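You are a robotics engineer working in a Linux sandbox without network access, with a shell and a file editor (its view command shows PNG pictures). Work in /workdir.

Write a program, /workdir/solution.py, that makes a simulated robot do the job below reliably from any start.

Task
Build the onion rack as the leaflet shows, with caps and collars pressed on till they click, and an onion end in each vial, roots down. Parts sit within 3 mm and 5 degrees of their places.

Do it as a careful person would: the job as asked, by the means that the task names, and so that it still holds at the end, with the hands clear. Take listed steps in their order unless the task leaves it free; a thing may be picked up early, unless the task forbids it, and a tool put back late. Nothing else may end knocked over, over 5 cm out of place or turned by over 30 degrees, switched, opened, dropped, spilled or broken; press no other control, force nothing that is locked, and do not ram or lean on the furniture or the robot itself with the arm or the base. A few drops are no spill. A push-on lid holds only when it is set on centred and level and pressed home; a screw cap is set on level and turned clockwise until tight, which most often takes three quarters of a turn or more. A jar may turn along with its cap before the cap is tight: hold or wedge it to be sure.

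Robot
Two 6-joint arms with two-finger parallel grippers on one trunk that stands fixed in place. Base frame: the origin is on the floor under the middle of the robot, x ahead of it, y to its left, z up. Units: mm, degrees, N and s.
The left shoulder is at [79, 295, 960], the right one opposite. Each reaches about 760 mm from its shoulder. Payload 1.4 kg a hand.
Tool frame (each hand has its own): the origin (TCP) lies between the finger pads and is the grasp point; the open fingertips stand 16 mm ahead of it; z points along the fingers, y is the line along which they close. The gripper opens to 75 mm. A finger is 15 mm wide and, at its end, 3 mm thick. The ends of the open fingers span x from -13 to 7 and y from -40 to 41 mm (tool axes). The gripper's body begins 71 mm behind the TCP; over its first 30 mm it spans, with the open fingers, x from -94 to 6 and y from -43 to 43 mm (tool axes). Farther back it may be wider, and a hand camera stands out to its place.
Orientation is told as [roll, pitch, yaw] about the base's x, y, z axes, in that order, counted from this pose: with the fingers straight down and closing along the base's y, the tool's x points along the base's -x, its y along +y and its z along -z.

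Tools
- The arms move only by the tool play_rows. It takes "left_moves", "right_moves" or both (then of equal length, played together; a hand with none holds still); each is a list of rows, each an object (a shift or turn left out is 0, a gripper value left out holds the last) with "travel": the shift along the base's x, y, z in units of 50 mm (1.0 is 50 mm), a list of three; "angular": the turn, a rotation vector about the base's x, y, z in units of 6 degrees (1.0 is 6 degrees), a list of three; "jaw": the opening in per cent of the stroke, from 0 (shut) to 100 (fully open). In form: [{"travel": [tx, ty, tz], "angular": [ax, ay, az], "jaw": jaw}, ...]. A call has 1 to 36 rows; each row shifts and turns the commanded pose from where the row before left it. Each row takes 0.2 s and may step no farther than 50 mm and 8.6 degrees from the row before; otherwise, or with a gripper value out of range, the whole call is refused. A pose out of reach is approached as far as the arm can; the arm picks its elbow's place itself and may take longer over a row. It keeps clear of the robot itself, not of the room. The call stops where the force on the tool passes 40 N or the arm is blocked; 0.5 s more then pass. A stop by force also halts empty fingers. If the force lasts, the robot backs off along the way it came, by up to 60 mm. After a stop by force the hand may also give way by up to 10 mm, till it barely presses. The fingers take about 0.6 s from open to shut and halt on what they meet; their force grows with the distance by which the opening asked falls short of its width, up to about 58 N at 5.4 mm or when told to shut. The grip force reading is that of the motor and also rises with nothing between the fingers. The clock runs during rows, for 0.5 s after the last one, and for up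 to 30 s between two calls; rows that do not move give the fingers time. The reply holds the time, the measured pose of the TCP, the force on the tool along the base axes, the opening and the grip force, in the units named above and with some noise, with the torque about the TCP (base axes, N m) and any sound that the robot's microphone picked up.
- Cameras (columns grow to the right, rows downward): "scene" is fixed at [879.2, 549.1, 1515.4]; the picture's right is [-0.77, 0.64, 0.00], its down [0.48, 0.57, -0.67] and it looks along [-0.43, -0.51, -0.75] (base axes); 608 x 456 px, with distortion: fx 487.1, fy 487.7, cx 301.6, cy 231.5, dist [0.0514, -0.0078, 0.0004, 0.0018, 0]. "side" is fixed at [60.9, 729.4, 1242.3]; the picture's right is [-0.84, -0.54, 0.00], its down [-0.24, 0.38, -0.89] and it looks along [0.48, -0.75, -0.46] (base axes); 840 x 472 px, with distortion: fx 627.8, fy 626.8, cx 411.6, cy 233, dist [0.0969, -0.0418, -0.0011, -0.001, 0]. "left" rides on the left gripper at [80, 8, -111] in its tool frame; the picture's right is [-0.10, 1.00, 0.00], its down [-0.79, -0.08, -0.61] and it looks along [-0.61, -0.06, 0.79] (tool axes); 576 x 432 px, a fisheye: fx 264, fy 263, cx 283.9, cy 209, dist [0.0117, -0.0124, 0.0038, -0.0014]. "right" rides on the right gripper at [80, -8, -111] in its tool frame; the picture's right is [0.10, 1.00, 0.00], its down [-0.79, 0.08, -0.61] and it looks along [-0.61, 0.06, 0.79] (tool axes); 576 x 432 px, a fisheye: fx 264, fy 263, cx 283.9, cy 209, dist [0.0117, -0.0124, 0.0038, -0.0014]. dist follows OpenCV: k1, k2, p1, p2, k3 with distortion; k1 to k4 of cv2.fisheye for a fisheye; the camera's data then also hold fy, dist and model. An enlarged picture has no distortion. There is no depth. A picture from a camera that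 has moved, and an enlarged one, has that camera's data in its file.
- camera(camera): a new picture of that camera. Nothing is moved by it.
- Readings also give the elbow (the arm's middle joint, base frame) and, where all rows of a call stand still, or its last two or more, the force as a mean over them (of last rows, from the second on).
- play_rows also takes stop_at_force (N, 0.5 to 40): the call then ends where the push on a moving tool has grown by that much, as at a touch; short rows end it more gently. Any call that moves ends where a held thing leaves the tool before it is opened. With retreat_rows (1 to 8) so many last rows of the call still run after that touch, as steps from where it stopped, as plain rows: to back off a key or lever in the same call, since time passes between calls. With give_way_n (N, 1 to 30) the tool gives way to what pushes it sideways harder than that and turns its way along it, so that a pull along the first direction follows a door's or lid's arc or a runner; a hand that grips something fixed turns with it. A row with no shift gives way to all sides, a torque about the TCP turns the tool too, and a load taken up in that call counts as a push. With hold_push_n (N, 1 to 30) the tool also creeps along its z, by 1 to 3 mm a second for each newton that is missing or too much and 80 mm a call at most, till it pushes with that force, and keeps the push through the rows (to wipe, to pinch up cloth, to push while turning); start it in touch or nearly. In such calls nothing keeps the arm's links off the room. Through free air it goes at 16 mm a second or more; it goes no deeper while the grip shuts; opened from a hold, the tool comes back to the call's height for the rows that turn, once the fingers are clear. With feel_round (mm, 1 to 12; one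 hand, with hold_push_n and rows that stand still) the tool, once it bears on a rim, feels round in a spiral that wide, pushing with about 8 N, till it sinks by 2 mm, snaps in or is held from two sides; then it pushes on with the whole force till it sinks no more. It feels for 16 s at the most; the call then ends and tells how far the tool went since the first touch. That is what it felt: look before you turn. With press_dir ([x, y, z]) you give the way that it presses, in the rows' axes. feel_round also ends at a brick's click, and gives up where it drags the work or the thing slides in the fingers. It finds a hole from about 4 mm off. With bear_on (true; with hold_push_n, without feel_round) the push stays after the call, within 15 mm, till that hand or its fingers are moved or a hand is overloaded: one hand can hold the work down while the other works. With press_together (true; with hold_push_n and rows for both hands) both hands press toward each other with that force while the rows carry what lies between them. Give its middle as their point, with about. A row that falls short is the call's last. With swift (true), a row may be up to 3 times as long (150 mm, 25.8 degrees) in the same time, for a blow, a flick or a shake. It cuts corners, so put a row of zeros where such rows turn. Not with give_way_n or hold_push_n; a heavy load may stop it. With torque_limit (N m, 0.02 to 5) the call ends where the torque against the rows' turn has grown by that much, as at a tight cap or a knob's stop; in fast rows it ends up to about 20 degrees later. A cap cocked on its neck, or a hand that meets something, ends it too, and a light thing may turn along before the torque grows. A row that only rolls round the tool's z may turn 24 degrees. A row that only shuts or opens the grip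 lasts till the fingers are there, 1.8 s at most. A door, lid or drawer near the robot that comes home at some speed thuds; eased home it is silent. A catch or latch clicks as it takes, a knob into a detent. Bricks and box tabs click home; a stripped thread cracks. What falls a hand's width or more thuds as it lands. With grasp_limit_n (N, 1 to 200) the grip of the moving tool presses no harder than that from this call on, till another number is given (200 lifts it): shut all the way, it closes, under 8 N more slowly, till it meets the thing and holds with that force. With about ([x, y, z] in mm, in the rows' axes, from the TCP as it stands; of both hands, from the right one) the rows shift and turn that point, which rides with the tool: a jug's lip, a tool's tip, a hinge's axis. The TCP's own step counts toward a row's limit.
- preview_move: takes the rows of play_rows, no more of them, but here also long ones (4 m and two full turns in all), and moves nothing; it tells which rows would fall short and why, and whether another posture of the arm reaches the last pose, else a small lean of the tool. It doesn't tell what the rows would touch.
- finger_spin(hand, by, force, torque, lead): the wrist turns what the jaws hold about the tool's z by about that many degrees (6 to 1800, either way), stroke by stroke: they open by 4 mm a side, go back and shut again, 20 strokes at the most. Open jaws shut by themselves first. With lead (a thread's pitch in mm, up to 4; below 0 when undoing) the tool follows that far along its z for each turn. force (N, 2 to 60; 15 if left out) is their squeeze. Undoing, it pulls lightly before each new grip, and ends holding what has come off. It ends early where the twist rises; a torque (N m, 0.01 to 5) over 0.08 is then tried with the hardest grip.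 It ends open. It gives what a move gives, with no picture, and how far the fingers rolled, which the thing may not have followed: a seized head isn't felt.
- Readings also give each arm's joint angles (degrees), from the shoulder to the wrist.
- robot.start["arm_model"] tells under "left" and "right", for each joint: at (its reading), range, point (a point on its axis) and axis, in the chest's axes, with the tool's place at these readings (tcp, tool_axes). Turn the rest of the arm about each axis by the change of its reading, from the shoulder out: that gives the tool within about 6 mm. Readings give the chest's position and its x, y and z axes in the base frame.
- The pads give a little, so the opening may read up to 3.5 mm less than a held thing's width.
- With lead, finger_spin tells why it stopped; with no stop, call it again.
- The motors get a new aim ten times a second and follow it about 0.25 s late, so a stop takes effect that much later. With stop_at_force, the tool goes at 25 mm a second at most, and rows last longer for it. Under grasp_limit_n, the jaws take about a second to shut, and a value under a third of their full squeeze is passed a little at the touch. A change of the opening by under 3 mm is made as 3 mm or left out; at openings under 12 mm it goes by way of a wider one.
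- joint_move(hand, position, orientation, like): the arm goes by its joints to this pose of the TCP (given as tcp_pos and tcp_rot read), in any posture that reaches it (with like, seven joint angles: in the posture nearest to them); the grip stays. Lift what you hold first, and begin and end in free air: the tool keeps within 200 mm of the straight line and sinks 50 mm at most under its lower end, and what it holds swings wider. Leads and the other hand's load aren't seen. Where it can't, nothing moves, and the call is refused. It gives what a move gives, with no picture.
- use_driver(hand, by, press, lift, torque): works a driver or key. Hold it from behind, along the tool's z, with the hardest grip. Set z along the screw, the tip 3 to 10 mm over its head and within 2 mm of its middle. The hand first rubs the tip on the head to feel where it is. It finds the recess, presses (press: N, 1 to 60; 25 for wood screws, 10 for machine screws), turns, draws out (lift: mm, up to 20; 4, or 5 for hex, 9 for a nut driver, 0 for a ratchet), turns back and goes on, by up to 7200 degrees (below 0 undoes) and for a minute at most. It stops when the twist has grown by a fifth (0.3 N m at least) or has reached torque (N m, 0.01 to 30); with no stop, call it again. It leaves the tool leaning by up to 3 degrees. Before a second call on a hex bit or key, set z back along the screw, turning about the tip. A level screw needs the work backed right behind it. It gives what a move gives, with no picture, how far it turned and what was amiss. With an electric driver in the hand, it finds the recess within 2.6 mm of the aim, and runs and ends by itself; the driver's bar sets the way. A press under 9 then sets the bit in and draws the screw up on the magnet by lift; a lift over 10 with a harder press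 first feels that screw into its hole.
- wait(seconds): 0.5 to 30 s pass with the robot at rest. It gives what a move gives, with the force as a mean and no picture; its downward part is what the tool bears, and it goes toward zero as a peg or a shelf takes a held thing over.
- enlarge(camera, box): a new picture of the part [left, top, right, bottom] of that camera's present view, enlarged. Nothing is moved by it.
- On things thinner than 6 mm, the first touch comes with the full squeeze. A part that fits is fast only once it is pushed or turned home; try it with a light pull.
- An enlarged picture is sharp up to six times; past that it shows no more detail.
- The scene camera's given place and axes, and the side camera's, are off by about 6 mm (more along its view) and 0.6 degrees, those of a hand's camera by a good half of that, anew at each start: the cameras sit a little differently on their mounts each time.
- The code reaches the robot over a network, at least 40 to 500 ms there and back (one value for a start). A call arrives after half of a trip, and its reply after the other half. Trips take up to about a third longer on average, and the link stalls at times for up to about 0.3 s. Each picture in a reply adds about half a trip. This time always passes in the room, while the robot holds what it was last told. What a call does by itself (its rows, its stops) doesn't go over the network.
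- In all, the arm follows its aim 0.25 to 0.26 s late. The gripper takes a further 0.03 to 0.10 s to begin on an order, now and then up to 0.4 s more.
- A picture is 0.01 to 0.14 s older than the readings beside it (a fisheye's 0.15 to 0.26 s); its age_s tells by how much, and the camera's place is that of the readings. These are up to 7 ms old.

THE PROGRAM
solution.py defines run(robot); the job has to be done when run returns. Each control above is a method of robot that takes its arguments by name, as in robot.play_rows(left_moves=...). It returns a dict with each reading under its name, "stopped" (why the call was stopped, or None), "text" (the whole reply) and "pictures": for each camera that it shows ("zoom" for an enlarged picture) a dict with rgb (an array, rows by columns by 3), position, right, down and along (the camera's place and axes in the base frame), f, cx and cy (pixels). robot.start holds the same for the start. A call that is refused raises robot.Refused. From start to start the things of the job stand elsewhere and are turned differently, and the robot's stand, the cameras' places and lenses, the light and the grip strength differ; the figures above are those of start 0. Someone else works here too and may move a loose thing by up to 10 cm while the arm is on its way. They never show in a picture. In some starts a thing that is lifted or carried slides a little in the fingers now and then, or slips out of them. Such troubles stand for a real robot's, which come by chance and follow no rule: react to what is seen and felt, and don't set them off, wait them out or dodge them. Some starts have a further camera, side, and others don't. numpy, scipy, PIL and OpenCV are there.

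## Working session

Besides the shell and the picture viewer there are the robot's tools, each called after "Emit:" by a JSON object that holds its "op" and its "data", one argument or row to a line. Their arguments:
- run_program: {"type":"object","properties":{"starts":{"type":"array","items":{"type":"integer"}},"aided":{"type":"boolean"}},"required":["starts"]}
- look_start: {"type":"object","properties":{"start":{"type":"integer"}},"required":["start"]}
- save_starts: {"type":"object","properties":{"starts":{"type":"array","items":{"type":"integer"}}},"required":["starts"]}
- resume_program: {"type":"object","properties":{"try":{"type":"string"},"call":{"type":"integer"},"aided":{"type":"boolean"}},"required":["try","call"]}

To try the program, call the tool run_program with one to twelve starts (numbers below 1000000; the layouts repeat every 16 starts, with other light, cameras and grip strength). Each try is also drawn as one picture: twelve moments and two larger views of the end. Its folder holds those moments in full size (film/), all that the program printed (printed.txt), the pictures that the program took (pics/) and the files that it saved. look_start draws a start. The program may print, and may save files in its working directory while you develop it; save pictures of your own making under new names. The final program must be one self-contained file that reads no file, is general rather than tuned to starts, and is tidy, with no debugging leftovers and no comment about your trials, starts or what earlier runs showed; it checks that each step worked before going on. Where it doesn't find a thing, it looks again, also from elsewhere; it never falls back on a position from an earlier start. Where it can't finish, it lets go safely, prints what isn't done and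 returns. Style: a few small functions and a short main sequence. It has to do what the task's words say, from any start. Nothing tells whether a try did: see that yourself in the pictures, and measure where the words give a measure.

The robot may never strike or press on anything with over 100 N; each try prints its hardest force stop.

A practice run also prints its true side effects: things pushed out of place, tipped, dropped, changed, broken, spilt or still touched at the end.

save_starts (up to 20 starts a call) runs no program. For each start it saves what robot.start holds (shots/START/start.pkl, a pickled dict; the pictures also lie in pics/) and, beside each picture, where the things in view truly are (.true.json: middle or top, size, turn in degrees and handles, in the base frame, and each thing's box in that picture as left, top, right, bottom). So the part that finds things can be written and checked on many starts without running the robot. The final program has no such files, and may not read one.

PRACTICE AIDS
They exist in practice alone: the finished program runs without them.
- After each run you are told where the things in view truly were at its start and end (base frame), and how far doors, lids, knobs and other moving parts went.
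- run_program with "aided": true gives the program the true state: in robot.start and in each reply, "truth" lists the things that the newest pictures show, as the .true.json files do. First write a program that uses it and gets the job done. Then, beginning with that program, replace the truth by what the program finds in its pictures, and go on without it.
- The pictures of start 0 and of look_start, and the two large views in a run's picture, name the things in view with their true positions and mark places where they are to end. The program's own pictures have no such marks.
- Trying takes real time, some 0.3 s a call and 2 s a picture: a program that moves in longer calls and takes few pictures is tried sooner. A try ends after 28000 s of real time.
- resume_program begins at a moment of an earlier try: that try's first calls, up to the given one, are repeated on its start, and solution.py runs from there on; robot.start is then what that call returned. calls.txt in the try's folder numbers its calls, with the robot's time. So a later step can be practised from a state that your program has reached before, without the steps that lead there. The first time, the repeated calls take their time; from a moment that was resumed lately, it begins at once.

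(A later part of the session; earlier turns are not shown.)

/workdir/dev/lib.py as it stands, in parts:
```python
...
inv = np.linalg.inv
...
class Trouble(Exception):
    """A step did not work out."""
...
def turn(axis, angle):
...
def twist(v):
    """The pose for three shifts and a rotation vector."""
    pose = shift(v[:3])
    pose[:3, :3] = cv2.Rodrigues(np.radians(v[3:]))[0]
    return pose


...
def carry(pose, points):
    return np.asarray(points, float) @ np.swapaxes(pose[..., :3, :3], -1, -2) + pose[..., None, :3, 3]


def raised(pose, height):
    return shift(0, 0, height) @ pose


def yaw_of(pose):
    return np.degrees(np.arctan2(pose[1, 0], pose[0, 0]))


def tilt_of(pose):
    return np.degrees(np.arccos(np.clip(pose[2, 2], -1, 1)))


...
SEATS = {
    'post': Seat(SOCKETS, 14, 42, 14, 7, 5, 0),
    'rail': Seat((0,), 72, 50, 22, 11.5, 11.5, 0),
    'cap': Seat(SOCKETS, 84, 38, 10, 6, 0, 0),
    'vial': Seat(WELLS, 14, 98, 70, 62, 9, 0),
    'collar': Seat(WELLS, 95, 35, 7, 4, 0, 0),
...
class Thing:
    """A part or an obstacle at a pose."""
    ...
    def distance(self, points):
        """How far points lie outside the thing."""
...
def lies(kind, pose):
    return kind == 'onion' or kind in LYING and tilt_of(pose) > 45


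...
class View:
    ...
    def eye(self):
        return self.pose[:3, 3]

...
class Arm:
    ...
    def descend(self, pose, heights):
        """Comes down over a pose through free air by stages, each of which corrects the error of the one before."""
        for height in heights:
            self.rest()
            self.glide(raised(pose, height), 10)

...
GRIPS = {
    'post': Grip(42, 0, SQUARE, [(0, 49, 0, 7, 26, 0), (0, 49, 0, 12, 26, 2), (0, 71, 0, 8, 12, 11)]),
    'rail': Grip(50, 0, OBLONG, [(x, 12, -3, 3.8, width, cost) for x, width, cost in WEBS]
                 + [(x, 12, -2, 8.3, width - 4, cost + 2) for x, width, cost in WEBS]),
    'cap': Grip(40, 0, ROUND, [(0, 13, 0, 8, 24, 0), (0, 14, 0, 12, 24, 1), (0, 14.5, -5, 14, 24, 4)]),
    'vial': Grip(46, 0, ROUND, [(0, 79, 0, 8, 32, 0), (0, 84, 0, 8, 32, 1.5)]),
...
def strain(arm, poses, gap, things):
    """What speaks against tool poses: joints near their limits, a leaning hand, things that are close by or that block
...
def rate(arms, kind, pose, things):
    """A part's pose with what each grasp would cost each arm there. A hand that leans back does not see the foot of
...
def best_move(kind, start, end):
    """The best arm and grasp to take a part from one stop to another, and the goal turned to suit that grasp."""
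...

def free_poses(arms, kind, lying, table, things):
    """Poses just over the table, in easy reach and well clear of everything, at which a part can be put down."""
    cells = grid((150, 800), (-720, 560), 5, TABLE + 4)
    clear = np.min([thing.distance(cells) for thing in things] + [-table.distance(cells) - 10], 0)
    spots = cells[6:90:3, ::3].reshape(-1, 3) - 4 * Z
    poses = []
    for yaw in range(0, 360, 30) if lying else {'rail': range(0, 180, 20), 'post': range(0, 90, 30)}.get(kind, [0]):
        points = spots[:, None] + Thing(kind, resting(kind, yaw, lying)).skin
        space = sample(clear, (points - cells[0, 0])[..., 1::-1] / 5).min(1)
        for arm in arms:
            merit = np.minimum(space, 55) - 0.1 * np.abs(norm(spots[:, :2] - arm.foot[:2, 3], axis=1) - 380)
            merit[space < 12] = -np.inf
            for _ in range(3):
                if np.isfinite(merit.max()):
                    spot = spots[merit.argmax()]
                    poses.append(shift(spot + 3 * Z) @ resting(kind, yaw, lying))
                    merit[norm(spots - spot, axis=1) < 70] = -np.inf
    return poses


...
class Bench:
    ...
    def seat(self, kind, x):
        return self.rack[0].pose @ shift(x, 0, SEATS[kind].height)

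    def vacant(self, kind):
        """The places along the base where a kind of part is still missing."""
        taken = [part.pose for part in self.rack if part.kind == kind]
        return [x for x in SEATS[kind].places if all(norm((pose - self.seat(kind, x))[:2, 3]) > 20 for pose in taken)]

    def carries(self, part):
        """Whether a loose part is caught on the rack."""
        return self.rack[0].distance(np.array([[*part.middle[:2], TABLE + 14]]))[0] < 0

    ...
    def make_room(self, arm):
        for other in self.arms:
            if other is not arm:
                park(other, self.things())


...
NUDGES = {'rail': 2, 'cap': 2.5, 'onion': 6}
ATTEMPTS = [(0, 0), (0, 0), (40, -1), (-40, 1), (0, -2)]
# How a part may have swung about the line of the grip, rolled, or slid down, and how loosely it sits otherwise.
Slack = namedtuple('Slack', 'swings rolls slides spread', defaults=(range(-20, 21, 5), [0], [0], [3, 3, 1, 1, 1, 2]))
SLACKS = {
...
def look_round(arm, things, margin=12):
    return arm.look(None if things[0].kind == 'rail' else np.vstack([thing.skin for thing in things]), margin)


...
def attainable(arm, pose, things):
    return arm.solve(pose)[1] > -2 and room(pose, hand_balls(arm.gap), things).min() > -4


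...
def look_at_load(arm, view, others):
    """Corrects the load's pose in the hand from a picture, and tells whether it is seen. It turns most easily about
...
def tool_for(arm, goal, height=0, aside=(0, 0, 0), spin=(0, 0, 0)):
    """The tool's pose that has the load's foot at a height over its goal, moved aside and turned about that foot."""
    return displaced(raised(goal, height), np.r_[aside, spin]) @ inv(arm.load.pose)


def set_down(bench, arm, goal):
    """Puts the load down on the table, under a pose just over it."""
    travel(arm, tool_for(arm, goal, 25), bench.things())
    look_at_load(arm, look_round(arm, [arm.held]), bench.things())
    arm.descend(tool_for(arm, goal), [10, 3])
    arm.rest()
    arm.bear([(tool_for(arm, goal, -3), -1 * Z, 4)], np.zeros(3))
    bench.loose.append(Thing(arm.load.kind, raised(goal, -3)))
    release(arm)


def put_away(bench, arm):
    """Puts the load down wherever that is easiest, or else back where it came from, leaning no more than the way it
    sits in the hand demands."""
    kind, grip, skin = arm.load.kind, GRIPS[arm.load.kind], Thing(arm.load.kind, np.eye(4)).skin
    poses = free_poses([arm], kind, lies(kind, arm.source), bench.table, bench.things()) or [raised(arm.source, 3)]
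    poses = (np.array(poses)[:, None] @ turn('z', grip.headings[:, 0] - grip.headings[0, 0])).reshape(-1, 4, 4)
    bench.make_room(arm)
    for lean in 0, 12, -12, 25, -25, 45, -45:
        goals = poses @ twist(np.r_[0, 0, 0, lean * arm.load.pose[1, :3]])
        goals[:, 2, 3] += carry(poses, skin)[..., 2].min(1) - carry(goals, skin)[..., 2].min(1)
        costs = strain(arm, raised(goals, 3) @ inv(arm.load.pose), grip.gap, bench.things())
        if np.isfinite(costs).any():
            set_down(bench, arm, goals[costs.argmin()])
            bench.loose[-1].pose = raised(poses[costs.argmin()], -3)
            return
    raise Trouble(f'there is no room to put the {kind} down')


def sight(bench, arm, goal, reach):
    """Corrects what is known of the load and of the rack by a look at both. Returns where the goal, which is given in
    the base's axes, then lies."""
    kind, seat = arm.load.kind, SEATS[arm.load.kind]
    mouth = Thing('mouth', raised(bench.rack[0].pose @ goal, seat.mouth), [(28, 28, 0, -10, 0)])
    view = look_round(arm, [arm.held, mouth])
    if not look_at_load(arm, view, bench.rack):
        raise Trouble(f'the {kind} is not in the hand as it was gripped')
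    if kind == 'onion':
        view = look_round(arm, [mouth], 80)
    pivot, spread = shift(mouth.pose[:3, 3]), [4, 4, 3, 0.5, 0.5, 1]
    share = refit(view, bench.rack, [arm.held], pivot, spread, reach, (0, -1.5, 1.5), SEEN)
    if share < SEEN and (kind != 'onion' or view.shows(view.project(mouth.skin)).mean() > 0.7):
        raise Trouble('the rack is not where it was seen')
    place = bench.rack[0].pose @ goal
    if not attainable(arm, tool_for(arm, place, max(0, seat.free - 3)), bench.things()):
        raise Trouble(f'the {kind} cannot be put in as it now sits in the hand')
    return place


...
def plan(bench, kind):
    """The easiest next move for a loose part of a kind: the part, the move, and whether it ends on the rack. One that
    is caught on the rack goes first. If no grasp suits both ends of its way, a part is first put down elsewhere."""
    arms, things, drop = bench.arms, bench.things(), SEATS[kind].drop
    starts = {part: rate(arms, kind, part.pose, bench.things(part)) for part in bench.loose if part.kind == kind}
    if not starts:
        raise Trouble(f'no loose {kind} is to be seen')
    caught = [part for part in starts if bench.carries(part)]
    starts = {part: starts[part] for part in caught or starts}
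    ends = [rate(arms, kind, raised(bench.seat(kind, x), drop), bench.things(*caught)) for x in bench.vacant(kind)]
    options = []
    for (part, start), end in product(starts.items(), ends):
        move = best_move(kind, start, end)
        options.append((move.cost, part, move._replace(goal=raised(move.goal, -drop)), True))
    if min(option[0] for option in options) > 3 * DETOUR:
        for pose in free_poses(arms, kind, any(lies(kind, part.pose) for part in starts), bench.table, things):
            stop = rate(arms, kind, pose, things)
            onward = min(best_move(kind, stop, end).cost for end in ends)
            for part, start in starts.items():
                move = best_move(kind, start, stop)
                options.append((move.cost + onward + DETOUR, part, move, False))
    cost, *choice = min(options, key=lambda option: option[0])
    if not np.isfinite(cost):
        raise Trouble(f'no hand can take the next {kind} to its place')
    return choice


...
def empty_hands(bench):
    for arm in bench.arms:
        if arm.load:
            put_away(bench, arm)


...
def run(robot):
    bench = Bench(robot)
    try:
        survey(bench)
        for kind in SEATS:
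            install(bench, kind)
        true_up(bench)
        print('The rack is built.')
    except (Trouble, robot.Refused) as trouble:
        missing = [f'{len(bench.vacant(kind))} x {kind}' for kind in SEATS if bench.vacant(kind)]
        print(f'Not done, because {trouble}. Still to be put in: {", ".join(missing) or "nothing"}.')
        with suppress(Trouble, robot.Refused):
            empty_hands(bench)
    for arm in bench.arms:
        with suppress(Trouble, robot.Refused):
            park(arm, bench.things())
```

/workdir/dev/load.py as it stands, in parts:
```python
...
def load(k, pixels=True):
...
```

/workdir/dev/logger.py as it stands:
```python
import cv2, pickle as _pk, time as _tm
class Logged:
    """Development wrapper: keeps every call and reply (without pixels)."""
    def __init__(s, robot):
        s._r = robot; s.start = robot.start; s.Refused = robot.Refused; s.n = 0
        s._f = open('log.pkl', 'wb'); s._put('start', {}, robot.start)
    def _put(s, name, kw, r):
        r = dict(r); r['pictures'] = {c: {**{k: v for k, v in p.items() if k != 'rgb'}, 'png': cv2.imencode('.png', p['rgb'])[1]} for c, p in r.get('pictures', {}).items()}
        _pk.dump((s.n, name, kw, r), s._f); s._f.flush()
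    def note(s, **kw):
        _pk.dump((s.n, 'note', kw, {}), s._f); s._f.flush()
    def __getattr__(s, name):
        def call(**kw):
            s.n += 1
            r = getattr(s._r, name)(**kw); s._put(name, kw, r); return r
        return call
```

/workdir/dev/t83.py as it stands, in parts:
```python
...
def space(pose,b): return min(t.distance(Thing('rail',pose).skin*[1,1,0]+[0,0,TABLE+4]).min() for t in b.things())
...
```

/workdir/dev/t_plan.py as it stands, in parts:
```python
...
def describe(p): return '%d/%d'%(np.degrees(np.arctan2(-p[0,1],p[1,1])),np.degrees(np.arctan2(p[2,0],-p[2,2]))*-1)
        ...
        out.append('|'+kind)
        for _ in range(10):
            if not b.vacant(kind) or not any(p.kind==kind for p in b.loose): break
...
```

```bash
cd /workdir && grep -n "def sample" -A8 src/3_vision.py && python - <<'EOF'
import re
def sub(path, old, new):
    s=open(path).read(); assert s.count(old)==1,(path,old,s.count(old)); open(path,'w').write(s.replace(old,new))
sub('src/5_plan.py','''def free_poses(arms, kind, lying, table, things):
    """Poses just over the table, in easy reach and well clear of everything, at which a part can be put down."""''',
'''def free_poses(arms, kind, lying, table, things, least):
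    """Poses just over the table and in easy reach, at which a part is at least so far from everything."""''')
sub('src/5_plan.py','''    spots = cells[6:90:3, ::3].reshape(-1, 3) - 4 * Z
''','''    spots = cells[(clear > 0) & (cells[..., 0] < 620)] - 4 * Z
''')
sub('src/5_plan.py',"range(0, 180, 20)","range(0, 180, 10)")
sub('src/5_plan.py',"merit[space < 12]","merit[space < least]")
sub('src/7_survey.py','''    def carries(self, part):''','''    def ends(self, kind, *but):
        """The stops, one for each vacant place, at which a kind of part can be let go."""
        poses = [raised(self.seat(kind, x), SEATS[kind].drop) for x in self.vacant(kind)]
        return [rate(self.arms, kind, pose, self.things(*but)) for pose in poses]

    def carries(self, part):''')
sub('src/9_job.py','''    ends = [rate(arms, kind, raised(bench.seat(kind, x), drop), bench.things(*caught)) for x in bench.vacant(kind)]
    options = []
''','''    ends, options = bench.ends(kind, *caught), []
''')
sub('src/9_job.py',"bench.table, things):","bench.table, things, 12):")
sub('src/9_job.py','''        with suppress(Trouble, robot.Refused):
            empty_hands(bench)
''','''        for _ in range(3):
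            with suppress(Trouble, robot.Refused):
                empty_hands(bench)
''')
s=open('src/8_handle.py').read()
a=s.index('def put_away'); b=s.index('def sight(')
s=s[:a]+'''def way_down(arm, pose, things):
    """What speaks against putting the load down at a pose, and its pose as it is let go. A low part may lean then, if
    the way it sits in the hand demands that."""
    grip, part = GRIPS[arm.load.kind], Thing(arm.load.kind, np.eye(4))
    leans = np.array([twist(np.r_[0, 0, 0, lean * arm.load.pose[1, :3]]) for lean in LEANS])
    goals = (pose @ turn('z', grip.headings[:, :1] - grip.headings[0, 0]) @ leans).reshape(-1, 4, 4)
    skin = carry(pose, part.skin)
    goals[:, 2, 3] += skin[:, 2].min() - carry(goals, part.skin)[..., 2].min(1)
    costs = (strain(arm, raised(goals, 3) @ inv(arm.load.pose), grip.gap, things)
             + np.resize(LEANS * part.height / 100, len(goals)) ** 2
             + 40 * np.exp(-min(thing.distance(skin).min() for thing in things) / 5))
    return costs.min(), goals[costs.argmin()]


def put_away(bench, arm):
    """Puts the load down, or back, where that and its way on to the rack are easiest."""
    kind, things = arm.load.kind, bench.things()
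    ends, options = bench.ends(kind), []
    for pose in free_poses([arm], kind, lies(kind, arm.source), bench.table, things, 4) + [raised(arm.source, 3)]:
        cost, goal = way_down(arm, pose, things)
        if np.isfinite(cost):
            stop = rate(bench.arms, kind, pose, things)
            options.append((cost + min([best_move(kind, stop, end).cost for end in ends] + [40]), pose, goal))
    if not options:
        raise Trouble(f'there is no room to put the {kind} down')
    _, pose, goal = min(options, key=lambda option: option[0])
    bench.make_room(arm)
    set_down(bench, arm, goal)
    bench.loose[-1].pose = raised(pose, -3)


'''+s[b:]
s=s.replace('''    look_at_load(arm, look_round(arm, [arm.held]), bench.things())
    arm.descend(tool_for(arm, goal), [10, 3])
''','''    look_at_load(arm, look_round(arm, [arm.held]), bench.things())
    if not attainable(arm, tool_for(arm, goal, 5), bench.things()):
        raise Trouble(f'the {arm.load.kind} cannot be put down as it now sits in the hand')
    arm.descend(tool_for(arm, goal), [10, 3])
''')
s=s.replace('''ATTEMPTS = [(0, 0), (0, 0), (40, -1), (-40, 1), (0, -2)]
''','''ATTEMPTS = [(0, 0), (0, 0), (40, -1), (-40, 1), (0, -2)]
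LEANS = np.array([0, 12, -12, 25, -25, 45, -45])
''')
open('src/8_handle.py','w').write(s)
EOF
./build.sh && awk 'length>120' solution.py; cat build.sh; cd dev && export OMP_NUM_THREADS=1 OPENBLAS_NUM_THREADS=1 && cat > t85.py <<'EOF'
from t83 import *
import lib
for key in '028_start128','028_start144','029_start96','039_start192':
    b=pickle.load(open('/tmp/st_%s.pkl'%key,'rb')); arm=b.arms[0]; things=b.things(); kind='rail'; t0=time.time()
    ends,opts=b.ends(kind),[]
    for pose in free_poses([arm], kind, False, b.table, things, 4) + [raised(arm.source, 3)]:
        cost,goal=way_down(arm,pose,things)
        if np.isfinite(cost):
            m=best_move(kind,rate(b.arms,kind,pose,things),ends[0]); opts.append((cost+min(m.cost,40),cost,pose,goal,m))
    print(key,len(opts),'%.1fs'%(time.time()-t0))
    for c,cost,p,g,m in sorted(opts,key=lambda o:o[0])[:4]:
        print('   %.1f %.1f'%(c,cost),p[:2,3].astype(int),'yaw %.0f space %.0f lean %.0f'%(yaw_of(p),space(p,b),tilt_of(g)),describe(g@inv(arm.load.pose)),'onward %.0f'%m.cost,describe(p@m.grasp),m.grasp[0,3].round())
EOF
timeout 550 python t85.py
```

```text
4:def sample(image, pixels, outside=None):
5-    """The image's values at pixel positions of any shape."""
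6-    flat = pixels.reshape(-1, 2).astype(np.float32)
7-    grid = np.vstack([flat, np.zeros((-len(flat) % 1024, 2), np.float32)]).reshape(-1, 1024, 2)
8-    border = cv2.BORDER_REPLICATE if outside is None else cv2.BORDER_CONSTANT
9-    values = cv2.remap(image, grid, None, cv2.INTER_LINEAR, borderMode=border, borderValue=outside or 0)
10-    return values.reshape(-1, *image.shape[2:])[:len(flat)].reshape(*pixels.shape[:-1], *image.shape[2:])
11-
12-
#!/bin/bash
# usage: build.sh [extra dev files...]  -> solution.py ; dev/lib.py holds the sources alone
cd /workdir; cat src/*.py > dev/lib.py; cat dev/lib.py "$@" > solution.py; python3 -m py_compile solution.py
028_start128 32 2.8s
   12.3 5.0 [610 170] yaw 90 space 13 lean 12 0/20 onward 7 0/20 56.0
   16.7 7.2 [435 210] yaw 80 space 9 lean 0 -9/8 onward 9 -10/33 0.0
   16.9 6.2 [590 175] yaw 100 space 12 lean 12 10/20 onward 11 9/18 56.0
   16.9 6.6 [515 250] yaw 20 space 13 lean 12 -69/20 onward 10 -70/33 0.0
028_start144 33 2.6s
   12.0 4.4 [590 175] yaw 100 space 12 lean 0 9/11 onward 8 9/20 56.0
   12.4 5.2 [610 170] yaw 90 space 13 lean 12 0/23 onward 7 0/20 56.0
   16.0 6.6 [435 205] yaw 80 space 9 lean 0 -10/11 onward 9 -10/33 0.0
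   16.8 6.5 [515 250] yaw 20 space 13 lean 12 -70/23 onward 10 -70/33 0.0
029_start96 30 2.6s
   14.2 6.5 [430 180] yaw 80 space 9 lean 0 -9/16 onward 8 -10/20 56.0
   15.6 7.4 [555 220] yaw 40 space 9 lean 0 -49/16 onward 8 -50/20 56.0
   17.6 6.7 [515 250] yaw 10 space 14 lean 12 -79/28 onward 11 -80/33 0.0
   17.8 7.3 [515 250] yaw 20 space 12 lean 12 -69/28 onward 10 -70/33 0.0
039_start192 32 2.7s
   12.3 4.8 [610 170] yaw 90 space 14 lean 12 0/22 onward 7 0/20 56.0
   13.8 4.8 [520 250] yaw 20 space 13 lean 0 -70/10 onward 9 -70/20 56.0
   14.0 6.5 [430 180] yaw 80 space 9 lean 0 -10/10 onward 8 -10/20 56.0
   15.2 4.1 [590 175] yaw 100 space 12 lean 0 9/10 onward 11 9/18 56.0
```

```bash
cd /workdir && sed -i 's|+ 40 \* np.exp(-min(thing.distance(skin).min() for thing in things) / 5))|+ 100 * np.exp(-min(thing.distance(skin).min() for thing in things) / 4))|' src/8_handle.py && ./build.sh && cd dev && export OMP_NUM_THREADS=1 OPENBLAS_NUM_THREADS=1 && timeout 300 python t85.py | awk 'NR%5==1||NR%5==2||NR%5==3'; sed -i 's/^        for _ in range(10):/        for _ in range(10):/' t_plan.py; (timeout 560 python t_plan.py 0 1 2 3 4 5 6 7 > /tmp/pl_a.txt &  timeout 560 python t_plan.py 8 9 10 11 12 13 14 15 > /tmp/pl_b.txt; wait); cat /tmp/pl_a.txt /tmp/pl_b.txt | sed -E 's/\([^)]*\)//g' | cut -c1-250
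```

```text
028_start128 32 2.6s
   13.1 5.8 [610 170] yaw 90 space 13 lean 12 0/20 onward 7 0/20 56.0
   17.9 7.1 [515 250] yaw 10 space 14 lean 12 -79/20 onward 11 -80/33 0.0
028_start144 33 2.7s
   13.3 6.0 [610 170] yaw 90 space 13 lean 12 0/23 onward 7 0/20 56.0
   13.6 6.0 [590 175] yaw 100 space 12 lean 0 9/11 onward 8 9/20 56.0
029_start96 30 2.5s
   17.8 10.1 [430 180] yaw 80 space 9 lean 0 -9/16 onward 8 -10/20 56.0
   18.2 7.3 [515 250] yaw 10 space 14 lean 12 -79/28 onward 11 -80/33 0.0
039_start192 32 2.3s
   12.9 5.5 [610 170] yaw 90 space 14 lean 12 0/22 onward 7 0/20 56.0
   14.7 5.7 [520 250] yaw 20 space 13 lean 0 -70/10 onward 9 -70/20 56.0
0 |post r0 l2 |rail l25 |cap l2 l9 |vial r4 l4 l4 r7 |collar r1 l2 |onion r10 r12 r13 r20 15.4s
1 |post r0 l4 |rail r1 |cap l2 l4 |vial l4 l4 r4 r6 |collar r1 r1 |onion r7 r9 r9 r11 17.6s
2 |post l0 *l1 r0 |rail r1 |cap l2 l5 |vial r4 l4 l4 r6 |collar l2 r2 |onion r11 r13 r16 *r3 l10 34.9s
3 |post r0 l1 |rail r2 |cap l2 l6 |vial r4 l4 r4 r6 |collar r1 r1 |onion *r3 l9 *r3 l9 *r3 l9 *r3 l10 88.0s
4 |post l0 l4 |rail r1 |cap l2 r4 |vial l4 l4 r4 r5 |collar l2 r3 |onion r9 r11 r12 r15 16.5s
5 |post r0 l1 |rail r17 |cap l2 l5 |vial l4 l5 l6 l7 |collar r2 r2 |onion *r3 r8 *r3 r8 *r3 r9 *r3 l9 97.8s
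6 |post r0 l1 |rail r1 |cap l2 r4 |vial l4 r4 r4 r5 |collar l1 r2 |onion r8 r9 r9 r11 17.2s
7 |post l0 l3 |rail r4 |cap l2 l4 |vial l4 l4 l4 l5 |collar r1 r2 |onion r9 r10 r13 r14 17.5s
8 |post l0 r0 |rail r2 |cap l2 l5 |vial r4 l4 l4 r6 |collar r2 r2 |onion *r3 r8 *r3 l8 *r3 r9 *r3 l9 97.3s
9 |post l0 l26 |rail l2 |cap l2 l2 |vial l3 l4 r5 l6 |collar r1 r2 |onion r7 r8 r10 r11 23.2s
10 |post r0 l1 |rail r1 |cap l2 *l3 r4 |vial r4 l4 l4 r6 |collar l1 r2 |onion r7 r8 r8 r10 19.1s
11 |post r1 l2 |rail r6 |cap l2 l3 |vial l3 l4 l4 l4 |collar r1 r2 |onion r6 r7 r9 r9 19.2s
12 |post r0 l0 |rail r2 |cap l3 l4 |vial l4 l4 r4 r6 |collar r1 r2 |onion r6 r7 r8 r9 15.1s
13 |post l1 l5 |rail r11 |cap l3 l5 |vial l4 l5 l5 l8 |collar r1 r2 |onion r12 r14 *r3 l9 *r3 l9 56.1s
14 |post r0 l0 |rail r3 |cap l3 *l2 r2 |vial r4 l4 l4 r7 |collar r2 r2 |onion r7 r8 r10 r11 19.6s
15 |post r0 l0 |rail r3 |cap l2 l4 |vial l4 l4 r5 r6 |collar r1 r2 |onion r10 r12 r15 *r3 l9 33.2s
```

```bash
cd /workdir && sed -i 's|^LEANS = .*|LEANS = np.arange(-48, 49, 6)|' src/8_handle.py && ./build.sh && cd dev && export OMP_NUM_THREADS=1 OPENBLAS_NUM_THREADS=1 && timeout 300 python t85.py | awk 'NR%5==1||NR%5==2||NR%5==3'; cd /workdir; cat dev/hooks.py | head -50; ./build.sh dev/logger.py dev/hooks.py; rm -rf old/src_o; cp -r src old/src_o; df -h /workdir | tail -1
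```

```text
028_start128 33 2.8s
   13.1 5.8 [610 170] yaw 90 space 13 lean 12 0/20 onward 7 0/20 56.0
   16.6 5.9 [590 175] yaw 100 space 12 lean 6 10/14 onward 11 9/18 56.0
028_start144 33 2.8s
   11.9 4.7 [610 170] yaw 90 space 13 lean 6 0/17 onward 7 0/20 56.0
   13.6 6.0 [590 175] yaw 100 space 12 lean 0 9/11 onward 8 9/20 56.0
029_start96 32 2.7s
   16.9 6.0 [515 250] yaw 10 space 14 lean 6 -79/22 onward 11 -80/33 0.0
   17.0 6.6 [515 250] yaw 20 space 12 lean 6 -69/22 onward 10 -70/33 0.0
039_start192 33 2.5s
   12.0 4.6 [610 170] yaw 90 space 14 lean 6 0/16 onward 7 0/20 56.0
   14.7 5.7 [520 250] yaw 20 space 13 lean 0 -70/10 onward 9 -70/20 56.0


# ---- development hooks
import time as _time
np.set_printoptions(precision=1, suppress=True, linewidth=200)
KINDS = {'slate base': 'base', 'square post': 'post', 'vial rail': 'rail', 'growing vial': 'vial', 'green onion end': 'onion', 'post cap': 'cap', 'vial collar': 'collar'}
_dbg = dict(robot=None, quiet=True, bench=None)


def say(*a):
    _dbg['robot'].note(what='say', text=' '.join(str(x) for x in a))


def _wrap(name):
    def deco(g):
        f = globals()[name]
        globals()[name] = lambda *a, **k: g(f, *a, **k)
    return deco


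@_wrap('refit')
def _(f, view, things, others, pivot, spread, reach, turns=(0,), least=0.0):
    before = [(t.kind, t.pose, t.solids) for t in things]
    share = f(view, things, others, pivot, spread, reach, turns, least)
    move = things[0].pose @ inv(before[0][1])
    _dbg['robot'].note(what='align', pose=view.pose, things=before, others=[(t.kind, t.pose, t.solids) for t in others],
                       pivot=pivot, spread=spread, reach=reach, move=move, share=share, pic=view.number, tool=view.tool, gap=view.gap)
    _dbg['last'] = share, gap_between(pivot, move @ pivot); _dbg.setdefault('shares', []).append(share)
    return share


_view = Arm.view
def _numbered(self, picture):
    view = _view(self, picture); view.number = self.robot.n; view.tool = view.pose @ inv(self.mount); view.gap = self.gap
    return view
Arm.view = _numbered


def _true(arm, kind, near):
    T = [t for t in arm.reply.get('truth', []) if KINDS.get(t['name']) == kind]
    B = [t for t in arm.reply.get('truth', []) if t['name'] == 'slate base']
    if B: _dbg['B'] = B[0]
    if not T or 'B' not in _dbg or not _dbg['bench'].rack: return None
    base = _dbg['bench'].rack[0].pose
    B = shift(*_dbg['B']['centre'][:2], 740) @ turn('z', _dbg['B']['yaw'])
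    if B[:3, 0] @ base[:3, 0] < 0: B = B @ turn('z', 180)
    W = base @ inv(B)
    t = min(T, key=lambda t: norm(carry(W, [t['centre']])[0] - near))
    d = carry(W, [t['centre']])[0] - near
    return (d, t['tilt']) if norm(d) < 150 else None
/dev/vda        252G   21G   61G  26% /
```

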